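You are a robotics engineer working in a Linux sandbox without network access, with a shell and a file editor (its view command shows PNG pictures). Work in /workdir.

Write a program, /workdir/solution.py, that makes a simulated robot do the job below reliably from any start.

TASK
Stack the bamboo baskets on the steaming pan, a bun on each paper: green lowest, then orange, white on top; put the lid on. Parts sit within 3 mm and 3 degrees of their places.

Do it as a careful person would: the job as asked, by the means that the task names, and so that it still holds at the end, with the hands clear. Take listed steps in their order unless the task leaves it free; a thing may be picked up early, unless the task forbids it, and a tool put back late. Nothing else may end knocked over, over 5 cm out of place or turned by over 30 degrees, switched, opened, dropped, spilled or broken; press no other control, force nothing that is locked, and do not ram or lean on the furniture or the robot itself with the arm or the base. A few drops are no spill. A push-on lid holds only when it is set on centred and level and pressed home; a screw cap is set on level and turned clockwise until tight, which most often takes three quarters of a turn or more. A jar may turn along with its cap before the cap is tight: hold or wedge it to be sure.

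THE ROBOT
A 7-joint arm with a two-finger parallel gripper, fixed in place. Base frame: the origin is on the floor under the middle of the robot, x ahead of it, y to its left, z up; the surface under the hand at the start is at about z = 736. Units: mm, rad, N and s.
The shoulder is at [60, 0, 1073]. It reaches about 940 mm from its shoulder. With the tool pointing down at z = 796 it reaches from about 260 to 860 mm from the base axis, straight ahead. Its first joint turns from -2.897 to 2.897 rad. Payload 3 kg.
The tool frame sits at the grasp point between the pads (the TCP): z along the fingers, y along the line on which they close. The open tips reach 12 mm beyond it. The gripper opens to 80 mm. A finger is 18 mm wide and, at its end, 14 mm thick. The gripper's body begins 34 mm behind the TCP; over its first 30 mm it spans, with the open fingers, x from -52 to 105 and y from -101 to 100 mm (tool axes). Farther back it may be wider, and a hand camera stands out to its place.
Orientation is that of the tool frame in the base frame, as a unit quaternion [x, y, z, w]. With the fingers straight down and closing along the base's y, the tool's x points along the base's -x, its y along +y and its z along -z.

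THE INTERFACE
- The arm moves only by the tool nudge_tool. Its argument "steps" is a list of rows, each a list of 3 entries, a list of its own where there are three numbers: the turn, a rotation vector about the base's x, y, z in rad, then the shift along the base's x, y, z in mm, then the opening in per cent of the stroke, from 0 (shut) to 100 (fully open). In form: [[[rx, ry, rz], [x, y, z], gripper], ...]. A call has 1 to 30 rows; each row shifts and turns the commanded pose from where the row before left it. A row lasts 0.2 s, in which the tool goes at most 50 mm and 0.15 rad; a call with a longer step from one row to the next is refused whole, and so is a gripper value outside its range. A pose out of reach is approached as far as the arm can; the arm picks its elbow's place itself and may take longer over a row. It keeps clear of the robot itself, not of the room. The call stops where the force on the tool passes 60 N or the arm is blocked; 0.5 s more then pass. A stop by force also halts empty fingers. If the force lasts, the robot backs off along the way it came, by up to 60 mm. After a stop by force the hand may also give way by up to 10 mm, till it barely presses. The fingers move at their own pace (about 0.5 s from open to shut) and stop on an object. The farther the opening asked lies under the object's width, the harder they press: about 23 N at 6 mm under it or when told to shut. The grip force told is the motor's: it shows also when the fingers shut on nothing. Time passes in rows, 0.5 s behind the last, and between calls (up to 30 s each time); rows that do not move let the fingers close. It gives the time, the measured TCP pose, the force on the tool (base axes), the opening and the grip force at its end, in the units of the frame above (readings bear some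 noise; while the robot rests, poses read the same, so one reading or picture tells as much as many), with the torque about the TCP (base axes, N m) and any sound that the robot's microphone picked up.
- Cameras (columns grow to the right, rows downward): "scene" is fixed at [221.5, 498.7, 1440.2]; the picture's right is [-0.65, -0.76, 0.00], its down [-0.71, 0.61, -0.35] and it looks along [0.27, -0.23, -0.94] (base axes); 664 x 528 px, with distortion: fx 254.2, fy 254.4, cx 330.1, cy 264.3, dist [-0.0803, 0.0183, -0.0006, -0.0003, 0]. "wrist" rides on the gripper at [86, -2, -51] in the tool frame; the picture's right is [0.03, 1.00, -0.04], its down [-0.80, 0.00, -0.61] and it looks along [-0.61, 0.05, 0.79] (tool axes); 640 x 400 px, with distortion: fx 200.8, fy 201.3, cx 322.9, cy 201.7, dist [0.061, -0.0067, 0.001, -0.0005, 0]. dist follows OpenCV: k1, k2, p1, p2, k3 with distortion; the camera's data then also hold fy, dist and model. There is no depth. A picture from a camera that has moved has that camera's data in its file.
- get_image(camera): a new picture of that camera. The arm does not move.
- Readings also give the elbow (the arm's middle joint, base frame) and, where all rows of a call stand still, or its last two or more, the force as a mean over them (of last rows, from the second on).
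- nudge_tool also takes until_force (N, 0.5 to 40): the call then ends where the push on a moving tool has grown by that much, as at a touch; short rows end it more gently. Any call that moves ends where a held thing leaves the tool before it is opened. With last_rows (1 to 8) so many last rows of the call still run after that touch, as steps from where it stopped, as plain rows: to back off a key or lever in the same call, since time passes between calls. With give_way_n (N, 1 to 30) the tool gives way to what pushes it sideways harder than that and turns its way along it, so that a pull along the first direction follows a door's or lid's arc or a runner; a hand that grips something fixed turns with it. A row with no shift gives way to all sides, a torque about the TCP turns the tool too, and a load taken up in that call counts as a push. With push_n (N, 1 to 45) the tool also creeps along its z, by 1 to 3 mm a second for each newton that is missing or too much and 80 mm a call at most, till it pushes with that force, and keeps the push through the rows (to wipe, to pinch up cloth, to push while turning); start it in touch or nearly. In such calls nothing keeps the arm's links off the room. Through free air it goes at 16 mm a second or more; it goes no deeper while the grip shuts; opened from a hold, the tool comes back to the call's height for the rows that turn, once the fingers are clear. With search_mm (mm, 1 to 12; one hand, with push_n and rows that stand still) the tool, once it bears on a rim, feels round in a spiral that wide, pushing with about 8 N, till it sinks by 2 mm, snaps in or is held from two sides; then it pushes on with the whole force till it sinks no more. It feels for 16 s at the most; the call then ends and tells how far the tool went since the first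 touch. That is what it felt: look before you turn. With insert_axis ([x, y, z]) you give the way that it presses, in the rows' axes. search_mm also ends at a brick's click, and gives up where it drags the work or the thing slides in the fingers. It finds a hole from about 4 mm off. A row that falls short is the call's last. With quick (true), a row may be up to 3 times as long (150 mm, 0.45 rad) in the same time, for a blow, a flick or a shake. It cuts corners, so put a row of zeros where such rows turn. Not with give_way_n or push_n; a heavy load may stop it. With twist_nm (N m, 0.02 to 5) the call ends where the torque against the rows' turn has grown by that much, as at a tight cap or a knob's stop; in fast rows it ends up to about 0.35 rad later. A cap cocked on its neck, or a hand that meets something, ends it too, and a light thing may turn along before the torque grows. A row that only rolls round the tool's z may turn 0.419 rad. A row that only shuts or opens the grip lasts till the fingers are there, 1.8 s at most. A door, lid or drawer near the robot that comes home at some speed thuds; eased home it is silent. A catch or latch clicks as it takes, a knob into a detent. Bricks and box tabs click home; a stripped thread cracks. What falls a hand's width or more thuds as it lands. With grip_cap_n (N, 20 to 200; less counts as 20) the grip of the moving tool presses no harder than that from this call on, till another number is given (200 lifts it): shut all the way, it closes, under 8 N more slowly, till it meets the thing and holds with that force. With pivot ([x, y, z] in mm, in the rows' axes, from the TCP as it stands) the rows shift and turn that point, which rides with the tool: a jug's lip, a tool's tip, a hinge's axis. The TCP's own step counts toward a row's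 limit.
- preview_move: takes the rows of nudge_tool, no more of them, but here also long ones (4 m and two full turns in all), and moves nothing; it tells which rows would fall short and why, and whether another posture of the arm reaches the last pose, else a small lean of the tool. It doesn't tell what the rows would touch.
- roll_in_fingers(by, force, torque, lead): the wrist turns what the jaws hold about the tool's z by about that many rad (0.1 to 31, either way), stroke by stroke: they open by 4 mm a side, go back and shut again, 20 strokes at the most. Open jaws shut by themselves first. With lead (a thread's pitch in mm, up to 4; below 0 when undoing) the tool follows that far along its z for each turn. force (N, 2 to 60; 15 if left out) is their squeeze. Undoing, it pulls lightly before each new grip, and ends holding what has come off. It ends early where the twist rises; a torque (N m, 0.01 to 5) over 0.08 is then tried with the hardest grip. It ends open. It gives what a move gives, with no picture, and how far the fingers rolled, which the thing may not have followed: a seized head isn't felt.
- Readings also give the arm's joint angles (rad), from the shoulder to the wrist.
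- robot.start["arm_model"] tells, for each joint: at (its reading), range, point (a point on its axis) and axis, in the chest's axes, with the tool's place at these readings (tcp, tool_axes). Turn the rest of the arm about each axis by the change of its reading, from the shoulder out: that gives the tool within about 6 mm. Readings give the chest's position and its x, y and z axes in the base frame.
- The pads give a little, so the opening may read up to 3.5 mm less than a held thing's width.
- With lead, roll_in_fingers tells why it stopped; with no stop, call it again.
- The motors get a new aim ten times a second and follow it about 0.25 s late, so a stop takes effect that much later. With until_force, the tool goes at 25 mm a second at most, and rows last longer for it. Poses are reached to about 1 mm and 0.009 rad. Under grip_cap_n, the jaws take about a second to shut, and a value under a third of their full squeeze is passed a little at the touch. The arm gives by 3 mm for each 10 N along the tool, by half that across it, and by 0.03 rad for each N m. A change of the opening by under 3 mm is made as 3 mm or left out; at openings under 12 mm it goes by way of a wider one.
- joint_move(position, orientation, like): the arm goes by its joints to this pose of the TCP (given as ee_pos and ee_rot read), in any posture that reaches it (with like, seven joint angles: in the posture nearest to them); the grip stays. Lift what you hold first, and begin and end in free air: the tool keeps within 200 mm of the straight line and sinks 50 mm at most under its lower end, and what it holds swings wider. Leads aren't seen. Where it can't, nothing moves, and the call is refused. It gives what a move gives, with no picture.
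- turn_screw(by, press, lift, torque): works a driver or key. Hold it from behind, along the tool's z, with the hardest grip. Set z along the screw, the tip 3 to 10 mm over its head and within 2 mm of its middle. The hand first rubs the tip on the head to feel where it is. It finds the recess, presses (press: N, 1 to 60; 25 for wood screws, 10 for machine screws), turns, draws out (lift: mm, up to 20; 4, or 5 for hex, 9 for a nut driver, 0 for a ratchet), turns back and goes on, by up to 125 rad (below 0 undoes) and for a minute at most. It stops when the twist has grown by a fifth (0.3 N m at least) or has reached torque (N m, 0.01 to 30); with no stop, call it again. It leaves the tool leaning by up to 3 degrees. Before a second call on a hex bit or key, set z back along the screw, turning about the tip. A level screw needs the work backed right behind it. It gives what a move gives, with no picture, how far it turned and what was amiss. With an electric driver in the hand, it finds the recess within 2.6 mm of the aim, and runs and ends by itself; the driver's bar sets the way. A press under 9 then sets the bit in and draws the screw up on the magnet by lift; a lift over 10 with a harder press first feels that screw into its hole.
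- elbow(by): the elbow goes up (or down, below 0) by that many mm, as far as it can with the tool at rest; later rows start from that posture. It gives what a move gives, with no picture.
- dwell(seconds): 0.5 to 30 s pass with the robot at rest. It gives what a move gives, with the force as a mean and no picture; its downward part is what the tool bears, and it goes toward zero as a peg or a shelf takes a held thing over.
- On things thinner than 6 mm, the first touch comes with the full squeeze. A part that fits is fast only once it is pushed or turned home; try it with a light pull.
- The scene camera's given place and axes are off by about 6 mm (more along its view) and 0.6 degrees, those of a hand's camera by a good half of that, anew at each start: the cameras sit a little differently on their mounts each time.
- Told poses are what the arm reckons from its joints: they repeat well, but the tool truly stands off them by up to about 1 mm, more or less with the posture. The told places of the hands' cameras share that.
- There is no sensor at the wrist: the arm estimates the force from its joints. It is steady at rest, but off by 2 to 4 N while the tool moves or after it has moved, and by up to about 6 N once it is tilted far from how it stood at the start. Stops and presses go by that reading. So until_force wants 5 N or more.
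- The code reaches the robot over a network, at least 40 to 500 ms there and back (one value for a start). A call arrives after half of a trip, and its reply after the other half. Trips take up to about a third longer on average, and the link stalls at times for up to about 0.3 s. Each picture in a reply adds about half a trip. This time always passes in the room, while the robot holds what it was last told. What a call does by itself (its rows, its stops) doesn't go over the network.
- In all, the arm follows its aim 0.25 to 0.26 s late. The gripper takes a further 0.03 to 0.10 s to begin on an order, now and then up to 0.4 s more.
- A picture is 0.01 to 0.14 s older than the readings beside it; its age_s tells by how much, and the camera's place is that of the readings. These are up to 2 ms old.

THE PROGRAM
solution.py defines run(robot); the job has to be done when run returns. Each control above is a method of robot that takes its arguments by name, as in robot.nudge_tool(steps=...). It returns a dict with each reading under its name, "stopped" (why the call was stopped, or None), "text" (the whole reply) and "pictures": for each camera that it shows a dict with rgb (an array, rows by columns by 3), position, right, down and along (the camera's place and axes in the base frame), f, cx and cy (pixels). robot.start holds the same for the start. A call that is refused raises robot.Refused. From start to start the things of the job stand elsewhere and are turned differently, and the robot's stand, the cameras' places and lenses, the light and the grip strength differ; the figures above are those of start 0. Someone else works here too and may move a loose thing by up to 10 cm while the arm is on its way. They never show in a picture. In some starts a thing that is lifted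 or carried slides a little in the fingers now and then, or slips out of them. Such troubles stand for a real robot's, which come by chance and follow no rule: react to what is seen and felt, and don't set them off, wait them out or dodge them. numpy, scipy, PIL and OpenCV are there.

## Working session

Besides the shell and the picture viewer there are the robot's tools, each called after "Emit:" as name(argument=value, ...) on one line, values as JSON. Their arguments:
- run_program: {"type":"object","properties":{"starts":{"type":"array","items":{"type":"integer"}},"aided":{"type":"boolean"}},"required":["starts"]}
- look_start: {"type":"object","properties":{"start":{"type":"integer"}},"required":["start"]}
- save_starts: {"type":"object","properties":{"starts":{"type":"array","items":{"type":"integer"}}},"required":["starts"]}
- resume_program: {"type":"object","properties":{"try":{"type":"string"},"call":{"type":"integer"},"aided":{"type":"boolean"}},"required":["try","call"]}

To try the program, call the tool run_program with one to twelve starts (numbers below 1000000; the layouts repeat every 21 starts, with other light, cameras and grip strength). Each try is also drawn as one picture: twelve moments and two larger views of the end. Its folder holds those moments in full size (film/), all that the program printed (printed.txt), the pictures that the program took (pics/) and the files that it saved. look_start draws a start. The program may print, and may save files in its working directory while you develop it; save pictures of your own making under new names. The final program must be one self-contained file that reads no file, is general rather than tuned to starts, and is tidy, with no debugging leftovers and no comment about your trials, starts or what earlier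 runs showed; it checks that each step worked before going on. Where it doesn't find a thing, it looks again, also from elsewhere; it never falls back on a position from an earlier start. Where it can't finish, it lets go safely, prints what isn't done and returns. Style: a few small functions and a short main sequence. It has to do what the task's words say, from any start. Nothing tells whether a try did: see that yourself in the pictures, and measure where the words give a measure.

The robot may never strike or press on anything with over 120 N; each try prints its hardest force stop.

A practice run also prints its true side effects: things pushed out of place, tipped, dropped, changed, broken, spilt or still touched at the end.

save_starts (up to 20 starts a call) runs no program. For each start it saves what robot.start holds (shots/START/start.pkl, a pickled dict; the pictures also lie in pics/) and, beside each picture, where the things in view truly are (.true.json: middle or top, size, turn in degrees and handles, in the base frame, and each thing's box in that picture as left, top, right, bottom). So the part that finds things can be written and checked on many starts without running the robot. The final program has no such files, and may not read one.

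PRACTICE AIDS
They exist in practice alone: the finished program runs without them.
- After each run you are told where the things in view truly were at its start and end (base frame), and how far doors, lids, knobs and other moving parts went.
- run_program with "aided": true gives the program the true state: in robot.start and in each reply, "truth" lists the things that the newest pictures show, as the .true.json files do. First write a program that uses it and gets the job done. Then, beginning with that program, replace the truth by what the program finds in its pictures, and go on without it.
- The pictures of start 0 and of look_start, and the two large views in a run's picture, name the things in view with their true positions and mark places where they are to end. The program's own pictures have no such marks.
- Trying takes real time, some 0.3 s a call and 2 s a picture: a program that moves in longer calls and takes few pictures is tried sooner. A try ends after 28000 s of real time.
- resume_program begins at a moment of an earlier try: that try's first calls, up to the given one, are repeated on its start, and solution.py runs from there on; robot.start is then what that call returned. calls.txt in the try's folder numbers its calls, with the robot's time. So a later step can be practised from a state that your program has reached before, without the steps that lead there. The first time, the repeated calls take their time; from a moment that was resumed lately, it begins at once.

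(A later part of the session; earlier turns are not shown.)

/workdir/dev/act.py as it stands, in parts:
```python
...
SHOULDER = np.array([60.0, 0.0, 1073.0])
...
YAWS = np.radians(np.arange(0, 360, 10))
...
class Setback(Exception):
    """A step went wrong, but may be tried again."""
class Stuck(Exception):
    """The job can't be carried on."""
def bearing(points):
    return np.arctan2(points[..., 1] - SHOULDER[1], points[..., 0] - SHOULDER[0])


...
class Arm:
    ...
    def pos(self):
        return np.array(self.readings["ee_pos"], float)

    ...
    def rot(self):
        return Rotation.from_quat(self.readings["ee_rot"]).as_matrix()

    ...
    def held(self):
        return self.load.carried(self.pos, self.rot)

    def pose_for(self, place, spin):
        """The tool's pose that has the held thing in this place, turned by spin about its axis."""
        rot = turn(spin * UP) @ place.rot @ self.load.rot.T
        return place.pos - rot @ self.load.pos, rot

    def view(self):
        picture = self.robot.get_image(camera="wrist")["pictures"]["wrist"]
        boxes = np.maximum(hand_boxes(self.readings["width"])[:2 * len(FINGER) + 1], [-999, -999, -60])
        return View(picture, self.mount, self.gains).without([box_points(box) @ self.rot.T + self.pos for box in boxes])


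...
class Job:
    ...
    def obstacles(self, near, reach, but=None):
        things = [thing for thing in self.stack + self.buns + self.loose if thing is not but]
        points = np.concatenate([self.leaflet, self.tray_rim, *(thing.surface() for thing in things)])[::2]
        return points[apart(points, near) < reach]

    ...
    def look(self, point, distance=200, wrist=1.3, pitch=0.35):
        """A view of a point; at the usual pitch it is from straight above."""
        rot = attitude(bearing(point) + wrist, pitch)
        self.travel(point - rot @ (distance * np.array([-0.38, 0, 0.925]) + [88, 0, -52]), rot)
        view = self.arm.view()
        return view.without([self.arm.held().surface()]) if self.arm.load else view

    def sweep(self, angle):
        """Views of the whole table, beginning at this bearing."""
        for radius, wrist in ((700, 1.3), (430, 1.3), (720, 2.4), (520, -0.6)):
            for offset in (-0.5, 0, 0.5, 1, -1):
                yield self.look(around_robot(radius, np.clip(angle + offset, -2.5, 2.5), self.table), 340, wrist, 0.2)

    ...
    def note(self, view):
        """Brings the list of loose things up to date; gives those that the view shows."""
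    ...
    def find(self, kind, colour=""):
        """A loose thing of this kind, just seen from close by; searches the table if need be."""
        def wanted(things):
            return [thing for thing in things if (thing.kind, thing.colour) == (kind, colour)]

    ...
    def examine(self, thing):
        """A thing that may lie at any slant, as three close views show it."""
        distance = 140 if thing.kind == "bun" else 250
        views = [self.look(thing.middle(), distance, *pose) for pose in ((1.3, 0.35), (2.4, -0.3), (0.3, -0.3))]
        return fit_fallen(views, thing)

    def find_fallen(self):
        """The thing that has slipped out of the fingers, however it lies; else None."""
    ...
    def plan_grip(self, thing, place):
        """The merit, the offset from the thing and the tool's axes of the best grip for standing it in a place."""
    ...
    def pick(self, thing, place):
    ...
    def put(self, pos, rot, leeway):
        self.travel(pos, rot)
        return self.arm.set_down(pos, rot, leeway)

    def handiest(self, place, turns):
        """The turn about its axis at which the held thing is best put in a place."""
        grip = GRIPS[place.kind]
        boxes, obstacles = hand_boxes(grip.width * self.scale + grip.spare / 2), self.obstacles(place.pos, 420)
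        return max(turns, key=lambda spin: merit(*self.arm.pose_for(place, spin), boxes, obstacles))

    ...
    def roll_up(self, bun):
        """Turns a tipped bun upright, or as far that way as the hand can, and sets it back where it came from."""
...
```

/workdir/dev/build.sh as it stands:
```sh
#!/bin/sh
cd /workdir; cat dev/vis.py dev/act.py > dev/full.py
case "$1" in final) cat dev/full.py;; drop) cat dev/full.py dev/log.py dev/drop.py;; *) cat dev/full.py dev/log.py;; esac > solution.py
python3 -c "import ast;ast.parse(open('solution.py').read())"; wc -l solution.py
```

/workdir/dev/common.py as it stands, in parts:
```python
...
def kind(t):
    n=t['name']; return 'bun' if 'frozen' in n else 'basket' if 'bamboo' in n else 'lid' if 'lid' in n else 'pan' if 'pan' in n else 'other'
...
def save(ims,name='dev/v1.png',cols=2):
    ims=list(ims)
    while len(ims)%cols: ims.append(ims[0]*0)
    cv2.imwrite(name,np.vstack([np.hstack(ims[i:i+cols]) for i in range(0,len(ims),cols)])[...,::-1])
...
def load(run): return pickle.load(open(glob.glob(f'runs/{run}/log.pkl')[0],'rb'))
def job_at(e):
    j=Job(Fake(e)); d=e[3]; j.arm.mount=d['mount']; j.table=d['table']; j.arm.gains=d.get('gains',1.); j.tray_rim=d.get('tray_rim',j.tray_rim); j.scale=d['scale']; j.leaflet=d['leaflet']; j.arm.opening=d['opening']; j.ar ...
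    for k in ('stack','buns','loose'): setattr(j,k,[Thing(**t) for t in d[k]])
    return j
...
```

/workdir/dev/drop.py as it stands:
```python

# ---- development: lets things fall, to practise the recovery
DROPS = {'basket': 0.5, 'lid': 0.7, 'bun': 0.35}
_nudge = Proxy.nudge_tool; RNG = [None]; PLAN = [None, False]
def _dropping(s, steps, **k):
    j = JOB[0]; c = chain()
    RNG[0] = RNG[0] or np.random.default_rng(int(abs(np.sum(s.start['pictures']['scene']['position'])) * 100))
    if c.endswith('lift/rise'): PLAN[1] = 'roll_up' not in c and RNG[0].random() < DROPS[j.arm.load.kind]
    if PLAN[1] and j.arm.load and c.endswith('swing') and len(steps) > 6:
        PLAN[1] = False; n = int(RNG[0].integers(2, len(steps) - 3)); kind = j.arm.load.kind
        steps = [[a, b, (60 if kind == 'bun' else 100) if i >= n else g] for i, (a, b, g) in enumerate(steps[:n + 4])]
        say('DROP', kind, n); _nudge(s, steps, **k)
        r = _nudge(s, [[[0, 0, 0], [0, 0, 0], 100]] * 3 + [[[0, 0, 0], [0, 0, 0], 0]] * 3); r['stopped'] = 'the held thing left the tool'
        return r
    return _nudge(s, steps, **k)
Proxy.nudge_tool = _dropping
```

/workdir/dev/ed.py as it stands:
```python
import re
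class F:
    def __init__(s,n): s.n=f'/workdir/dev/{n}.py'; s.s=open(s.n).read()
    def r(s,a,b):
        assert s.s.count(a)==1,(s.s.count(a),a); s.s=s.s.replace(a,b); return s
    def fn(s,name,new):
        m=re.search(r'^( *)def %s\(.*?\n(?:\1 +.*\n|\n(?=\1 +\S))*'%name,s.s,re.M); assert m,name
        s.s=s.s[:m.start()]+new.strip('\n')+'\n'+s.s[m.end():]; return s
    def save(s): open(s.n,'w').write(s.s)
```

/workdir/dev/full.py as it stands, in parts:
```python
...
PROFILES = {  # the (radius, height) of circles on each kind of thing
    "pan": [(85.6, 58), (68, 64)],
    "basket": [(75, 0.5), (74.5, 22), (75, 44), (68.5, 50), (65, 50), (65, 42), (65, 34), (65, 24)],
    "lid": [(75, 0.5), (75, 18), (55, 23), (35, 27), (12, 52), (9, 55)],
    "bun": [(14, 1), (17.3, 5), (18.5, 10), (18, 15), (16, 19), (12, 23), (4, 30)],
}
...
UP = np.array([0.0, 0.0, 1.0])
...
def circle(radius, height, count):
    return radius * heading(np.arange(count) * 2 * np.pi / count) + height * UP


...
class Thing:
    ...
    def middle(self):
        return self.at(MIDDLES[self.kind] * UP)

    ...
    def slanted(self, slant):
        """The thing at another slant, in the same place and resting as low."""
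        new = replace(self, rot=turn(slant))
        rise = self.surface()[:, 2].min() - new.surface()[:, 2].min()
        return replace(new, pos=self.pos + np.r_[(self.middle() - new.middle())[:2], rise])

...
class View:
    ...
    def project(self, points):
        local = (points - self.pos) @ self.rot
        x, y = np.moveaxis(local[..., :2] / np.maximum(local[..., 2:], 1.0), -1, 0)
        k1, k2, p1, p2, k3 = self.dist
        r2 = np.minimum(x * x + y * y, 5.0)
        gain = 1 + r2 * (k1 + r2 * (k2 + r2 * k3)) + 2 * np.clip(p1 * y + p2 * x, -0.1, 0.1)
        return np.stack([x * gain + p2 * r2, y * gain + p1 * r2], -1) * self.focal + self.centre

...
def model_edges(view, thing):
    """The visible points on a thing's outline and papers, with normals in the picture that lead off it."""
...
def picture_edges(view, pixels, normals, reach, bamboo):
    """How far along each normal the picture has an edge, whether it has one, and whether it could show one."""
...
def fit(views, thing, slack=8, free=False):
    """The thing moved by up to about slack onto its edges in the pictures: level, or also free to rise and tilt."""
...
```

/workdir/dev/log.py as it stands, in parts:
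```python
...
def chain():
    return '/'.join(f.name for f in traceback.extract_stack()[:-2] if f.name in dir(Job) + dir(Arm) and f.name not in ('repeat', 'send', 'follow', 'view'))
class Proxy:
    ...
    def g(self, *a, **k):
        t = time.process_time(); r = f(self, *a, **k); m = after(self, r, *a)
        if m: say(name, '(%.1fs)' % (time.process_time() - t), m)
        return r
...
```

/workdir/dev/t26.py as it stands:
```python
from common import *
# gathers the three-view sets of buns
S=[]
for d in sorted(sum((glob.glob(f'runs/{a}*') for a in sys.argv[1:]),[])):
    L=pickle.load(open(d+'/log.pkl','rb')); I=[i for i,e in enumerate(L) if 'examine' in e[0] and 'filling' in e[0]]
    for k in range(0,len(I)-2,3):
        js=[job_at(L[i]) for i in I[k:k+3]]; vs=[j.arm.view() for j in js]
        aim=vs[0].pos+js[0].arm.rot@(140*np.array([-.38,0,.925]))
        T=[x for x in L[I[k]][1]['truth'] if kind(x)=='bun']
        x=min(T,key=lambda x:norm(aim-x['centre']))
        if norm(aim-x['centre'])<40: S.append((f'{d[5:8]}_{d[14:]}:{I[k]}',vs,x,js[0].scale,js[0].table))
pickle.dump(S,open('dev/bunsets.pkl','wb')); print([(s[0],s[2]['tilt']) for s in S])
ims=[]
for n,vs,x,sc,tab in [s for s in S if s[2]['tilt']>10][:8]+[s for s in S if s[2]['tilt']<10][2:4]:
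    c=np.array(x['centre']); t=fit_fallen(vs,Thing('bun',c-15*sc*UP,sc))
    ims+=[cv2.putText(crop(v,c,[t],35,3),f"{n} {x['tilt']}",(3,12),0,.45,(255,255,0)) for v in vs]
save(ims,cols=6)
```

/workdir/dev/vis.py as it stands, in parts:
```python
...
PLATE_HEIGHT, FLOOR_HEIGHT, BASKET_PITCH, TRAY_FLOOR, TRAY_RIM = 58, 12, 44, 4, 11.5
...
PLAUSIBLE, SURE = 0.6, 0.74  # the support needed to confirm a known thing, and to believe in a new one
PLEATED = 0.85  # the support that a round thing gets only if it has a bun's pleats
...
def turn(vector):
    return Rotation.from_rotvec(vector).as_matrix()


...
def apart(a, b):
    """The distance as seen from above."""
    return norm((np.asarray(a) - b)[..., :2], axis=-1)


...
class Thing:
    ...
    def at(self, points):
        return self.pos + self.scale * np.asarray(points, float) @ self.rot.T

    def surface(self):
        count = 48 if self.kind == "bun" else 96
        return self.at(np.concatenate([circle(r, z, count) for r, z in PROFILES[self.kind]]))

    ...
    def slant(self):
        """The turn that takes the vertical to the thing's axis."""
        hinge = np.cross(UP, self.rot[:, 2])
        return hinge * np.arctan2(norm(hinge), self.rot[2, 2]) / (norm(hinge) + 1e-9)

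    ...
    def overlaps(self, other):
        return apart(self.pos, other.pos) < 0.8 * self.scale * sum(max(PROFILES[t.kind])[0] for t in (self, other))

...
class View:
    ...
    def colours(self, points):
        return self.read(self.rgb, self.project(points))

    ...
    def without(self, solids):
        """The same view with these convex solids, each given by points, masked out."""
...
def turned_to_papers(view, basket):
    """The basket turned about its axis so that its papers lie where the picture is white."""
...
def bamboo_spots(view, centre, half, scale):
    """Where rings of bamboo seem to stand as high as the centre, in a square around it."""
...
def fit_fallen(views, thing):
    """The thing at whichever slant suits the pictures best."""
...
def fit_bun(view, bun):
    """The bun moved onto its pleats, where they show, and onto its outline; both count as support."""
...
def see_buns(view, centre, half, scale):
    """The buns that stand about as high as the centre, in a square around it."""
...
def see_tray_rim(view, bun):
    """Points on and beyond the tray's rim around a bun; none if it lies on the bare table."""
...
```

View /workdir/dev/v1.png

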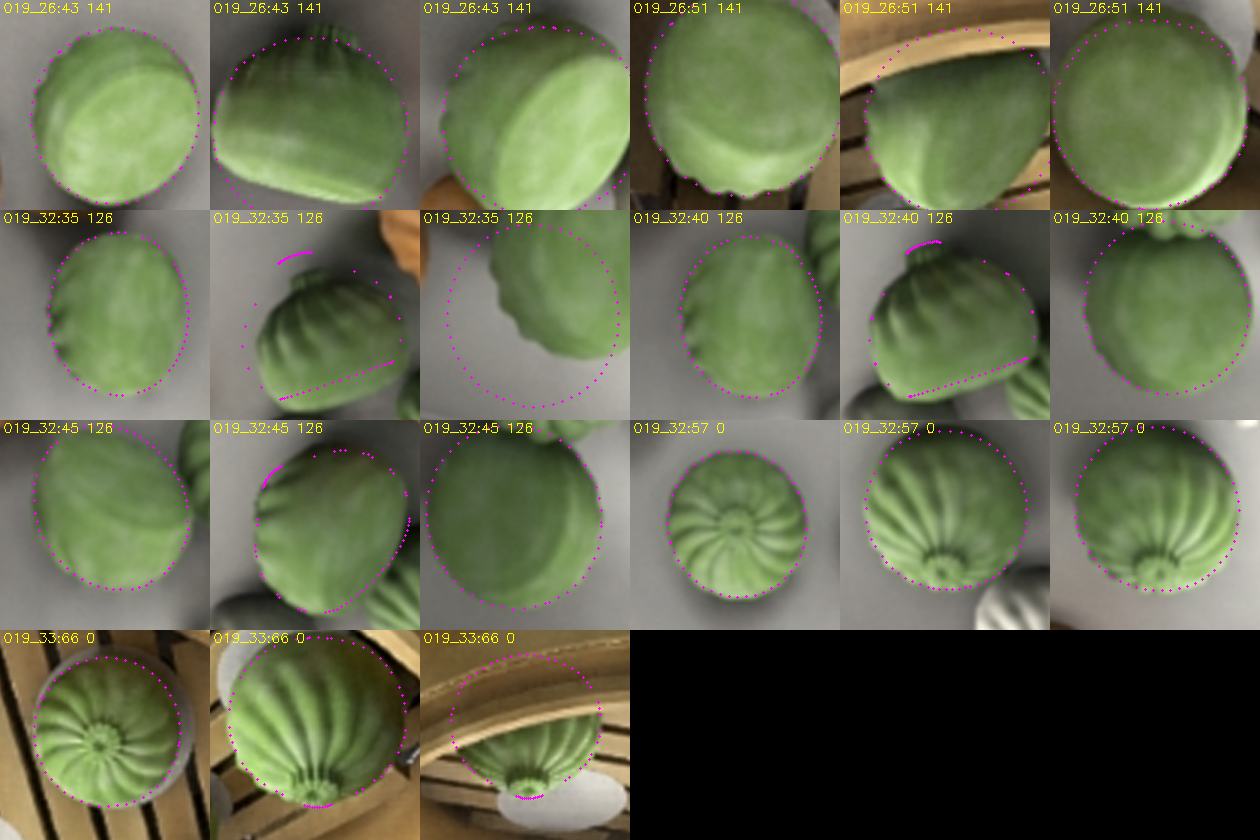

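```bash
cd /workdir && sed -i "s/key=lambda x:norm(aim-x\['centre'\]))/key=lambda x:apart(aim,x['centre']))/; s/if norm(aim-x\['centre'\])<40/if apart(aim,x['centre'])<15/" dev/t26.py && python3 dev/t26.py 019 && cat > dev/t27.py <<'E'
import full
from common import *
S=pickle.load(open('dev/bunsets.pkl','rb'))
Z=np.array([0,2,4.5,7,10,13,16,19,21.5,23.5,30]); R=np.array([15,16.6,17.7,18.3,18.5,18.3,17.5,15.8,13.6,11.3,4.])
def tipfit(vs,t):
    G=[t.slanted(s) for a in (0.9,1.6,2.3) for s in circle(a,0,10)]
    G=[replace(g,pos=g.pos+t.middle()-g.middle()) for g in G]
    for sl,k in ((5,8),(2,1)):
        G=sorted([fit(vs,g,sl,True) for g in G],key=lambda g:-g.support)[:k]
    return G[0]
for it in range(3):
    PROFILES['bun']=list(zip(R,Z)); res={z:[] for z in Z}; out=[]
    for n,vs,x,sc,tab in S:
        c=np.array(x['centre'])
        if c[2]>tab+40: continue
        t=fit(vs,Thing('bun',c-13*sc*UP,sc),6,True)
        if x['tilt']>10: t=tipfit(vs,t)
        out.append('%d/%.0f:%.2f'%(x['tilt'],np.degrees(t.tilt),t.support))
        if abs(np.degrees(t.tilt)-x['tilt'])>15: continue
        for v in vs:
            p,nm=model_edges(v,t); off,found,_=picture_edges(v,v.project(p),nm,4,False)
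            z=((p-t.pos)@t.rot/sc)[:,2]; mm=off*norm(p-v.pos,axis=1)/v.focal[0]
            for zz,m,f in zip(z,mm,found):
                if f: res[Z[abs(Z-zz).argmin()]].append(m)
    d=np.array([np.median(res[z]) if len(res[z])>5 else 0 for z in Z]); print(' '.join(out)); print(R,d,[len(res[z]) for z in Z])
    R[:-1]+=d[:-1]
E
python3 dev/t27.py
```

```text
[('019_25:72', 0), ('019_25:86', 0), ('019_26:33', 0), ('019_26:43', 141), ('019_26:51', 141), ('019_32:35', 126), ('019_32:40', 126), ('019_32:45', 126), ('019_32:57', 0), ('019_33:39', 0), ('019_33:45', 0), ('019_33:72', 0), ('019_33:112', 0), ('019_33:125', 0), ('019_34:103', 0), ('019_34:109', 35), ('019_34:118', 51)]
0/0:0.99 0/0:0.99 0/0:0.93 141/136:0.81 126/130:0.45 126/131:0.81 126/50:0.84 0/0:0.98 0/0:0.94 0/0:0.89 0/0:0.94 0/0:1.00 0/0:1.00 0/0:0.91 35/51:0.89 51/133:0.87
[15.  16.6 17.7 18.3 18.5 18.3 17.5 15.8 13.6 11.3  4. ] [ 0.16  0.17  0.16  0.33  0.17  0.07  0.11  0.21  0.14  0.   -0.02] [162, 195, 208, 174, 315, 488, 266, 183, 146, 0, 86]
0/0:1.00 0/0:0.98 0/0:0.98 141/135:0.82 126/51:0.42 126/131:0.82 126/51:0.84 0/0:0.99 0/0:0.91 0/0:0.87 0/0:0.94 0/0:1.00 0/0:1.00 0/0:0.92 35/50:0.91 51/50:0.88
[15.16 16.77 17.86 18.63 18.67 18.37 17.61 16.01 13.74 11.3   4.  ] [ 0.23  0.04  0.02 -0.01  0.01 -0.02 -0.02  0.11  0.15  0.   -0.11] [201, 223, 165, 271, 436, 357, 272, 242, 145, 0, 157]
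0/0:0.99 0/1:0.98 0/0:0.97 141/134:0.84 126/51:0.46 126/131:0.82 126/51:0.86 0/0:0.99 0/0:0.92 0/0:0.88 0/0:0.94 0/0:1.00 0/0:1.00 0/0:0.93 35/50:0.93 51/51:0.88
[15.39 16.81 17.88 18.62 18.68 18.35 17.59 16.12 13.89 11.3   4.  ] [ 0.1  -0.01 -0.01 -0.    0.01 -0.   -0.01  0.04  0.07  0.   -0.12] [218, 210, 173, 255, 490, 305, 237, 274, 164, 0, 155]
```

```bash
cd /workdir && python3 - <<'E'
import sys; sys.path.insert(0,'dev')
from ed import F
f=F('vis')
f.r('''[(14, 1), (17.3, 5), (18.5, 10), (18, 15), (16, 19), (12, 23), (4, 30)]''','''[(15.4, 0), (16.8, 2), (17.9, 4.5), (18.5, 7), (18.7, 10), (18.4, 13), (17.6, 16), (16.1, 19), (13.9, 21.5),
            (4, 30)]''')
f.fn('slanted','''    def slanted(self, slant, rise=0.0):
        """The thing turned about its middle to another slant."""
        new = replace(self, rot=turn(slant))
        return replace(new, pos=self.pos + self.middle() - new.middle() + rise * UP)
''')
f.fn('fit_fallen','''def fit_fallen(views, thing):
    """The thing at whichever slant suits the pictures best: a bun tipped over, or bamboo propped on something."""
    if thing.kind == "bun":
        thing, slack = fit(views, thing, 15, free=True), 5
        guesses = [thing.slanted(slant) for angle in (0.9, 1.6, 2.3) for slant in circle(angle, 0, 10)]
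    else:
        guesses, slack = [thing, thing.slanted(0 * UP, 40)], 25
        guesses += [thing.slanted(slant, 60 * (angle - norm(thing.slant())))
                    for angle in (0.25, 0.55, 0.85) for slant in circle(angle, 0, 8)]
    for share, keep in ((1, 12), (0.6, 4), (0.3, 1)):
        if thing.kind == "basket":
            guesses = [turned_to_papers(views[0], guess) for guess in guesses]
        fits = [fit(views, guess, share * slack, free=True) for guess in guesses]
        guesses = sorted(fits, key=lambda guess: -guess.support)[:keep]
    return guesses[0]
''').save()
E
dev/build.sh drop; cat > dev/t28.py <<'E'
from common import *
S=pickle.load(open('dev/bunsets.pkl','rb')); o=[]
for n,vs,x,sc,tab in S:
    c=np.array(x['centre']); g=Thing('bun',c-17*sc*UP+[1,1,0],sc); u=fit_bun(vs[0],g); t=fit_fallen(vs,g)
    o.append('%s %d: up %.2f tip %.0f %.2f e%.1f'%(n[4:],x['tilt'],u.support,np.degrees(t.tilt),t.support,norm(t.at(15.2*UP)-c)))
print(' | '.join(o))
E
python3 dev/t28.py; cat > dev/t29.py <<'E'
from common import *
# candidates in the basket: true upright, true tipped, false
from multiprocessing import Pool
def one(d):
    R=[]
    for i,e in enumerate(pickle.load(open(d+'/log.pkl','rb'))):
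        if 'inspect' not in e[0]: continue
        j=job_at(e); v=j.arm.view(); m=j.stack[-1].at(FLOOR_HEIGHT*UP); B=[b for b in see_buns(v,m,70,j.scale) if apart(b.pos,m)<60]
        T=[x for x in e[1]['truth'] if kind(x)=='bun' and apart(x['centre'],m)<60 and 5<x['centre'][2]-m[2]<30]
        for b in B:
            if not any(apart(x['centre'],b.pos)<8 for x in T): R.append(('false',b.colour,round(b.support,2)))
        for x in T:
            b=[b for b in B if apart(x['centre'],b.pos)<8]
            R.append(('up' if x['tilt']<10 else 'tipped',x['tilt'],round(b[0].support,2) if b else 0,(b[0].pos-x['centre'])[:2] if b else None))
    return R
R=sum(Pool(2).map(one,sorted(sum((glob.glob(f'runs/{a}*') for a in sys.argv[1:]),[]))),[])
print('false',sorted((r[1],float(r[2])) for r in R if r[0]=='false')); print('tipped',sorted({(r[1],float(r[2])) for r in R if r[0]=='tipped'}))
U=[r for r in R if r[0]=='up']; print(len(U),np.sort([r[2] for r in U])[:10],np.sqrt(np.mean([r[3]**2 for r in U if r[2]],0)))
E
timeout 560 python3 dev/t29.py 014_start5 018_start27 018_start29 019_start26 019_start34
```

```text
1174 solution.py
25:72 0: up 1.15 tip 51 1.00 e2.9 | 25:86 0: up 1.21 tip 51 0.88 e2.9 | 26:33 0: up 1.24 tip 135 0.88 e8.5 | 26:43 141: up 0.51 tip 136 0.80 e1.2 | 26:51 141: up 0.50 tip 50 0.85 e8.8 | 32:35 126: up 0.51 tip 51 0.44 e7.5 | 32:40 126: up 0.41 tip 130 0.82 e1.6 | 32:45 126: up 0.35 tip 51 0.85 e8.8 | 32:57 0: up 1.14 tip 48 0.98 e3.9 | 33:39 0: up 1.09 tip 51 0.94 e4.5 | 33:45 0: up 1.03 tip 51 0.88 e4.5 | 33:72 0: up 1.12 tip 134 0.92 e9.2 | 33:112 0: up 1.13 tip 49 1.00 e4.1 | 33:125 0: up 1.11 tip 50 1.00 e4.0 | 34:103 0: up 1.08 tip 134 0.91 e9.1 | 34:109 35: up 0.84 tip 49 0.95 e0.9 | 34:118 51: up 0.83 tip 50 0.89 e0.8
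false []
tipped [(50, 0.0), (50, 0.62), (52, 0.0), (90, 0.0), (97, 0.0), (125, 0.0), (140, 0.0), (141, 0.0), (141, 0.82)]
197 [0.91 0.96 0.97 0.98 1.   1.   1.   1.   1.01 1.01] [0.55 0.55]
```

```bash
cd /workdir && cat > dev/t30.py <<'E'
from common import *
S=pickle.load(open('dev/bunsets.pkl','rb'))
def grooves(views,bun):
    """mean ripple on the visible pleats"""
    out=[]
    for r,z in ((14,21),(18,6)):
        ring=bun.at(circle(r,z,96)); nrm=(ring-bun.middle()); nrm/=norm(nrm,axis=1,keepdims=True); vals=[]
        for v in views:
            g=np.log(v.colours(ring).mean(-1)+10); rip=abs(g-ndimage.median_filter(g,7,mode='wrap'))
            s=v.pos-ring; f=(nrm*s).sum(1)/norm(s,axis=1)>0.3; vals+=list(rip[f])
        out.append(np.mean(vals) if vals else 0)
    return out
for n,vs,x,sc,tab in S:
    if x['tilt']<10: continue
    c=np.array(x['centre']); g=Thing('bun',c-17*sc*UP+[1,1,0],sc); t=fit(vs,g,15,True); o=[]
    for a in (0.9,1.6,2.3):
        G=[t.slanted(s) for s in circle(a,0,10)]
        for sl,k in ((5,5),(3,3),(1.5,2)): G=sorted([fit(vs,g,sl,True) for g in G],key=lambda g:-g.support)[:k]
        o+=['%.0f@%.0f s%.2f g%.0f/%.0f'%(np.degrees(b.tilt),np.degrees(np.arctan2(*b.rot[1::-1,2])),b.support,*(1000*np.array(grooves(vs,b)))) for b in G]
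    print(n[4:],x['tilt'],' | '.join(o))
E
python3 dev/t30.py
```

```text
26:43 141 52@-19 s0.71 g19/19 | 49@-89 s0.70 g14/22 | 94@54 s0.65 g5/15 | 94@-126 s0.59 g7/22 | 136@-52 s0.80 g55/12 | 131@-18 s0.77 g32/11
26:51 141 50@-53 s0.85 g9/10 | 50@-126 s0.77 g9/11 | 88@-54 s0.68 g14/22 | 91@-162 s0.67 g12/10 | 134@90 s0.81 g0/11 | 133@126 s0.76 g0/14
32:35 126 51@126 s0.44 g10/15 | 52@90 s0.42 g14/25 | 91@-18 s0.40 g10/11 | 91@18 s0.39 g26/6 | 130@-19 s0.42 g25/8 | 132@19 s0.41 g4/20
32:40 126 52@-162 s0.75 g13/60 | 48@-90 s0.75 g17/12 | 91@-162 s0.73 g21/7 | 88@-126 s0.72 g8/27 | 130@-17 s0.82 g34/9 | 134@55 s0.76 g29/27
32:45 126 51@-90 s0.85 g5/49 | 52@17 s0.73 g9/14 | 92@-162 s0.64 g9/7 | 93@-54 s0.62 g12/24 | 132@88 s0.82 g0/20 | 130@55 s0.79 g73/4
34:109 35 49@127 s0.95 g58/17 | 50@-55 s0.91 g26/28 | 94@54 s0.79 g21/17 | 90@18 s0.74 g37/32 | 133@90 s0.88 g0/31 | 135@-161 s0.85 g11/34
34:118 51 50@125 s0.89 g39/9 | 50@-90 s0.86 g25/33 | 91@-126 s0.80 g20/22 | 89@-18 s0.75 g26/36 | 133@-54 s0.87 g11/31 | 133@91 s0.86 g0/25
```

```bash
cd /workdir && python3 - <<'E'
import sys; sys.path.insert(0,'dev')
from ed import F
f=F('vis')
f.fn('fit_fallen','''def fit_propped(views, thing):
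    """The basket or lid, which may be propped on something, at whichever slant suits the pictures best."""
    guesses = [thing, thing.slanted(0 * UP, 40)]
    for angle in (0.25, 0.55, 0.85):
        guesses += [thing.slanted(slant, 60 * (angle - norm(thing.slant()))) for slant in circle(angle, 0, 8)]
    for slack, keep in ((25, 12), (15, 4), (8, 1)):
        if thing.kind == "basket":
            guesses = [turned_to_papers(views[0], guess) for guess in guesses]
        guesses = sorted((fit(views, guess, slack, free=True) for guess in guesses), key=lambda t: -t.support)[:keep]
    return guesses[0]
''')
f.r('''def bun_colour(rgb):''','''def ripple(views, bun, radius, height):
    """How much the brightness ripples along the visible parts of a circle on a bun."""
    ring = bun.at(circle(radius, height, 96))
    greys = np.array([np.log(view.colours(ring).mean(-1) + 10) for view in views])
    facing = np.array([(ring - bun.middle()) @ (view.pos - bun.pos) > 8 * norm(view.pos - bun.pos) for view in views])
    return abs(greys - ndimage.median_filter(greys, (1, 7), mode="wrap"))[facing].sum() / (facing.sum() + 3)


def fit_tipped(views, bun):
    """The bun tipped over in the way that best explains its outline, its pleated top and its smooth foot."""
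    bun = fit(views, bun, 15, free=True)
    guesses = [bun.slanted(slant) for angle in (0.9, 1.6, 2.3) for slant in circle(angle, 0, 18)]
    return max((fit(views, guess, 5, free=True) for guess in guesses),
               key=lambda guess: guess.support + 3 * (ripple(views, guess, 14, 21) - ripple(views, guess, 18, 6)))


def bun_colour(rgb):''').save()
f=F('act')
f.fn('examine','''    def examine(self, thing):
        """A thing that may lie at any slant, as close views from all round show it."""
        distance = 150 if thing.kind == "bun" else 250
        views = [self.look(thing.middle(), distance)]
        if thing.kind == "bun" and (upright := fit_bun(views[0], thing)).support > 1:
            return upright
        views += [self.look(thing.middle(), distance, wrist, -0.3) for wrist in (2.9, 0.95, -1)]
        return (fit_tipped if thing.kind == "bun" else fit_propped)(views, thing)
''')
f.fn('find_fallen','''    def find_fallen(self, kind, colour, near):
        """A thing of this kind that has come to lie somewhere new, at whatever slant; else None."""
        near = np.r_[near[:2], self.table]
        known = [thing.pos for thing in self.stack + self.loose if thing.kind != "bun" or thing.support > PLEATED]
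        for view in itertools.chain([self.look(near, 340)], itertools.islice(self.sweep(bearing(near)), 10)):
            area = np.r_[view.pos[:2], self.table], 300, self.scale
            if kind == "bun":
                view = view.without([thing.surface() for thing in self.stack])
                guesses = [bun for bun in see_buns(view, *area) if bun.colour == colour]
            else:
                guesses = [fit_propped([view], Thing(kind, foot, self.scale)) for foot in bamboo_spots(view, *area)]
            for guess in sorted(guesses, key=lambda guess: apart(guess.pos, near)):
                if guess.support > 0.5 and apart(known, guess.pos).min() > 10:
                    thing = self.examine(guess)
                    if thing.support > SURE and apart(known, thing.pos).min() > 10:
                        return thing
        return None
''')
f.r('''        if self.arm.lost and wanted([self.arm.lost]) and (thing := self.find_fallen()):
            return thing
''','''        lost_at, self.arm.lost_at = self.arm.lost_at, None
        if lost_at is not None and (thing := self.find_fallen(kind, colour, lost_at)):
            return thing
''')
f.save()
print(f.s[f.s.index('    def find(self'):f.s.index('    def examine')])
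E
```

```text
    def find(self, kind, colour=""):
        """A loose thing of this kind, just seen from close by; searches the table if need be."""
        def wanted(things):
            return [thing for thing in things if (thing.kind, thing.colour) == (kind, colour)]

        def appeal(thing):
            others = [other.pos for other in self.loose + self.stack if other is not thing]
            return thing.support > SURE, apart(others, thing.pos).min()

        lost_at, self.arm.lost_at = self.arm.lost_at, None
        if lost_at is not None and (thing := self.find_fallen(kind, colour, lost_at)):
            return thing
        search = self.sweep(bearing(self.stack[0].pos))
        for wrist in [1.3, 2.3, 0.3] * 14:
            if wanted(self.loose):
                guess = max(wanted(self.loose), key=appeal)
                view = self.look(guess.at(20 * UP), 190 if kind == "bun" else 230, wrist)
                for thing in wanted(self.note(view)):
                    if thing.overlaps(guess) and (kind != "bun" or thing.support > PLEATED):
                        self.tray_rim = see_tray_rim(view, thing) if kind == "bun" else np.empty((0, 3))
                        return thing
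                self.loose = [thing for thing in self.loose if not (wanted([thing]) and thing.overlaps(guess))]
            elif view := next(search, None):
                self.note(view)
        raise Stuck(f"no {(colour + ' ' + kind).strip()} was found")
```

```bash
cd /workdir && python3 - <<'E'
import sys; sys.path.insert(0,'dev')
from ed import F
f=F('vis')
f.fn('fit_tipped','''def fit_tipped(views, bun):
    """The bun at whichever slant best explains its outline, its pleated top and its smooth foot."""
    bun = fit(views, bun, 15, free=True)
    slants = np.concatenate([[0 * UP]] + [circle(angle, 0, 18) for angle in (0.9, 1.6, 2.3)])
    return max((fit(views, bun.slanted(slant), 5, free=True) for slant in slants),
               key=lambda guess: guess.support + 3 * (ripple(views, guess, 14, 21) - ripple(views, guess, 18, 6)))
''').save()
f=F('act')
f.r('''self.lost = None  # the thing that has slipped out, where it was last held''','''self.lost_at = None  # where a thing has slipped out''')
f.r('''                self.lost, self.load, self.opening = self.held(), None, 40
                raise Setback(f"the {self.lost.kind} slipped out of the fingers")''','''                kind, self.lost_at, self.load, self.opening = self.load.kind, self.held().pos, None, 40
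                raise Setback(f"the {kind} slipped out of the fingers")''')
f.r('self.load, self.lost = thing','self.load, self.lost_at = thing')
f.fn('find','''    def look_closely(self, guess, wrist=1.3):
        """The guessed thing as a close view shows it, if it stands there upright; else None."""
        view = self.look(guess.at(20 * UP), 190 if guess.kind == "bun" else 230, wrist)
        seen = [thing for thing in self.note(view) if thing.is_like(guess) and thing.overlaps(guess)]
        if guess.kind == "bun":
            self.tray_rim = np.r_[self.tray_rim[apart(self.tray_rim, guess.pos) > 60], see_tray_rim(view, guess)]
        if seen and (guess.kind != "bun" or seen[0].support > PLEATED):
            return seen[0]
        self.loose = [thing for thing in self.loose if not (thing.is_like(guess) and thing.overlaps(guess))]
        return None

    def find_standing(self, wanted):
        """A thing like the wanted one that stands upright on the table or the tray; else None."""
        def appeal(thing):
            others = [other.pos for other in self.loose + self.stack if other is not thing]
            return thing.support > SURE, apart(others, thing.pos).min()

        search = self.sweep(bearing(self.stack[0].pos))
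        for wrist in [1.3, 2.3, 0.3] * 14:
            if guesses := list(filter(wanted.is_like, self.loose)):
                if thing := self.look_closely(max(guesses, key=appeal), wrist):
                    return thing
            elif view := next(search, None):
                self.note(view)
        return None
''')
f.fn('examine','''    def examine(self, thing):
        """A thing that may lie at any slant, as close views from all round show it."""
        distance, fit_slanted = (150, fit_tipped) if thing.kind == "bun" else (250, fit_propped)
        poses = (1.3, 0.35), (2.9, -0.3), (0.95, -0.3), (-1, -0.3)
        return fit_slanted([self.look(thing.middle(), distance, *pose) for pose in poses], thing)
''')
f.fn('find_fallen','''    def find_fallen(self, wanted):
        """A thing like the wanted one that has come to lie somewhere new, at whatever slant; else None."""
        known = [thing.pos for thing in self.stack + self.loose if thing.kind != "bun" or thing.support > PLEATED]
        for view in itertools.islice(itertools.chain([self.look(wanted.pos, 340)], self.sweep(bearing(wanted.pos))), 11):
            area = np.r_[view.pos[:2], self.table], 300, self.scale
            if wanted.kind == "bun":
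                guesses = filter(wanted.is_like, see_buns(view.without([t.surface() for t in self.stack]), *area))
            else:
                guesses = [fit_propped([view], replace(wanted, pos=foot)) for foot in bamboo_spots(view, *area)]
            for guess in sorted(guesses, key=lambda guess: apart(guess.pos, wanted.pos)):
                if guess.support > 0.5 and apart(known, guess.pos).min() > 10:
                    thing = guess.kind == "bun" and self.look_closely(guess) or self.examine(guess)
                    if thing.support > SURE and (thing.kind == "bun" or apart(known, thing.pos).min() > 10):
                        return thing
        return None

    def find(self, kind, colour=""):
        """The next thing of this kind to take: first one that has slipped out, last one that lies askew."""
        lost_at, self.arm.lost_at = self.arm.lost_at, None
        near = self.stack[0].pos if lost_at is None else lost_at
        wanted = Thing(kind, np.r_[near[:2], self.table], self.scale, colour=colour)
        for search in [self.find_fallen] * (lost_at is not None) + [self.find_standing, self.find_fallen]:
            if thing := search(wanted):
                return thing
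        raise Stuck(f"no {(colour + ' ' + kind).strip()} was found")
''')
f.fn('roll_up','''    def roll_up(self, bun):
        """Turns a tipped bun upright, or as far that way as the hand can, and sets it back on the tray."""
        place = replace(self.source, pos=self.source.pos + 5 * UP, kind="bun")
        for most in (1.2, 0.9, 0.6, 0.3):
            stand_in = bun.slanted(bun.slant() * min(most / norm(bun.slant()), 1))
            if self.plan_grip(stand_in, place)[0] > 2:
                break
        self.pick(stand_in, place)
        self.put(*self.arm.pose_for(place, self.handiest(place, YAWS)), np.inf)
        self.arm.lost_at = place.pos
''')
f.r('''        self.source = seen if upright else self.source
''','''        if upright and seen.pos[2] < self.table + 10:
            self.source = seen
''').r("# where the last thing stood when it was taken","# the last thing taken from the table or the tray, as it stood there").save()
F('drop').r("{'basket': 0.5, 'lid': 0.7, 'bun': 0.35}","{'basket': 0.3, 'lid': 0.75, 'bun': 0.2}").save()
E
dev/build.sh drop; sed -i 's/fit_fallen/fit_tipped/' dev/t28.py dev/t26.py; python3 dev/t28.py; grep -A12 "^examine.*ttilt 126" runs/019_start32/trace.txt | grep "plan_grip\|SETB\|pick/grip" | sed 's/  */ /g' | cut -c1-200
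```

```text
1194 solution.py
25:72 0: up 1.15 tip 0 1.00 e1.8 | 25:86 0: up 1.21 tip 0 0.99 e1.8 | 26:33 0: up 1.24 tip 0 0.97 e0.4 | 26:43 141: up 0.51 tip 133 0.82 e1.4 | 26:51 141: up 0.50 tip 132 0.79 e1.2 | 32:35 126: up 0.51 tip 52 0.47 e7.3 | 32:40 126: up 0.41 tip 133 0.81 e1.8 | 32:45 126: up 0.35 tip 130 0.83 e1.3 | 32:57 0: up 1.14 tip 0 0.99 e0.5 | 33:39 0: up 1.09 tip 0 0.92 e0.3 | 33:45 0: up 1.03 tip 0 0.87 e0.6 | 33:72 0: up 1.12 tip 0 0.95 e0.5 | 33:112 0: up 1.13 tip 0 1.00 e1.0 | 33:125 0: up 1.11 tip 0 1.00 e0.9 | 34:103 0: up 1.08 tip 0 0.93 e1.6 | 34:109 35: up 0.84 tip 50 0.92 e0.9 | 34:118 51: up 0.83 tip 52 0.99 e0.4
plan_grip (1.0s) greenbun [724.6 176.5 749.5] sup 0.76 tilt 68.8 err [-0.1 0.6 2.7] ttilt 126 value 1.3 twist 2.89 pitch/roll [-0.3, 0.01] stretch 681
plan_grip (1.0s) greenbun [726.1 176.5 746.8] sup 0.76 tilt 51.6 err [-0.7 0.6 3.7] ttilt 126 value 6.8 twist 2.89 pitch/roll [-0.3, 0.01] stretch 681
plan_grip (1.0s) greenbun [726.1 176.5 746.8] sup 0.76 tilt 51.6 err [-0.7 0.6 3.7] ttilt 126 value 6.8 twist 2.89 pitch/roll [-0.3, 0.01] stretch 681
 #111 t223 try_filling/roll_up/pick/grip n1 [737.7 177.2 764.9] miss [0.1 0.1 0. ] 0.000 F [-1.3 -1.4 -0.7] w 32.8 18.1 
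plan_grip (0.9s) greenbun [730.9 163.7 750.8] sup 0.76 tilt 68.8 err [ 1. -0.6 3.9] ttilt 126 value -inf 
plan_grip (1.0s) greenbun [731.9 164.8 748.1] sup 0.76 tilt 51.6 err [ 0.6 -1.1 5. ] ttilt 126 value 2.4 twist 3.42 pitch/roll [-0.42, 0.25] stretch 694
plan_grip (1.0s) greenbun [731.9 164.8 748.1] sup 0.76 tilt 51.6 err [ 0.6 -1.1 5. ] ttilt 126 value 2.4 twist 3.42 pitch/roll [-0.42, 0.25] stretch 694
SETBACK the hand met something beside the bun
```

```bash
cd /workdir && python3 - <<'E'
import sys; sys.path.insert(0,'dev')
from ed import F
F('vis').r('''    def overlaps(self, other):''','''    def is_like(self, other):
        return (self.kind, self.colour) == (other.kind, other.colour)

    def overlaps(self, other):''').save()
f=F('act')
f.fn('roll_up','''    def roll_up(self, bun):
        """Turns a tipped bun upright, or as far that way as the hand can, and sets it where a basket stood."""
        spot = max((thing.pos for thing in self.taken if thing.kind == "basket"),
                   key=lambda pos: apart(self.obstacles(pos, np.inf), pos).min() - abs(apart(pos, SHOULDER) - 500) / 3)
        place = Thing("bun", spot + 5 * UP, self.scale)
        for most in (1.3, 1.15, 0.9, 0.3):
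            stand_in = bun.slanted(bun.slant() * min(most / norm(bun.slant()), 1))
            if self.plan_grip(stand_in, place)[0] > 5:
                break
        self.pick(stand_in, place)
        self.put_aside(place)
        self.arm.lost_at = spot
''')
f.r('''            self.source = seen
''','''            self.taken.append(seen)
''').r("self.source = None  # the last thing taken from the table or the tray, as it stood there","self.taken = []  # the things taken from the table or the tray, as they stood there")
f.r('''self.put(*self.arm.pose_for(self.source, self.handiest(self.source, YAWS)), np.inf)''','self.put_aside(self.taken[-1])')
f.r('''    def aim_at_seat(self, kind):''','''    def put_aside(self, place):
        self.put(*self.arm.pose_for(place, self.handiest(place, YAWS)), np.inf)

    def aim_at_seat(self, kind):''').save()
E
dev/build.sh drop
```

```text
1202 solution.py
```

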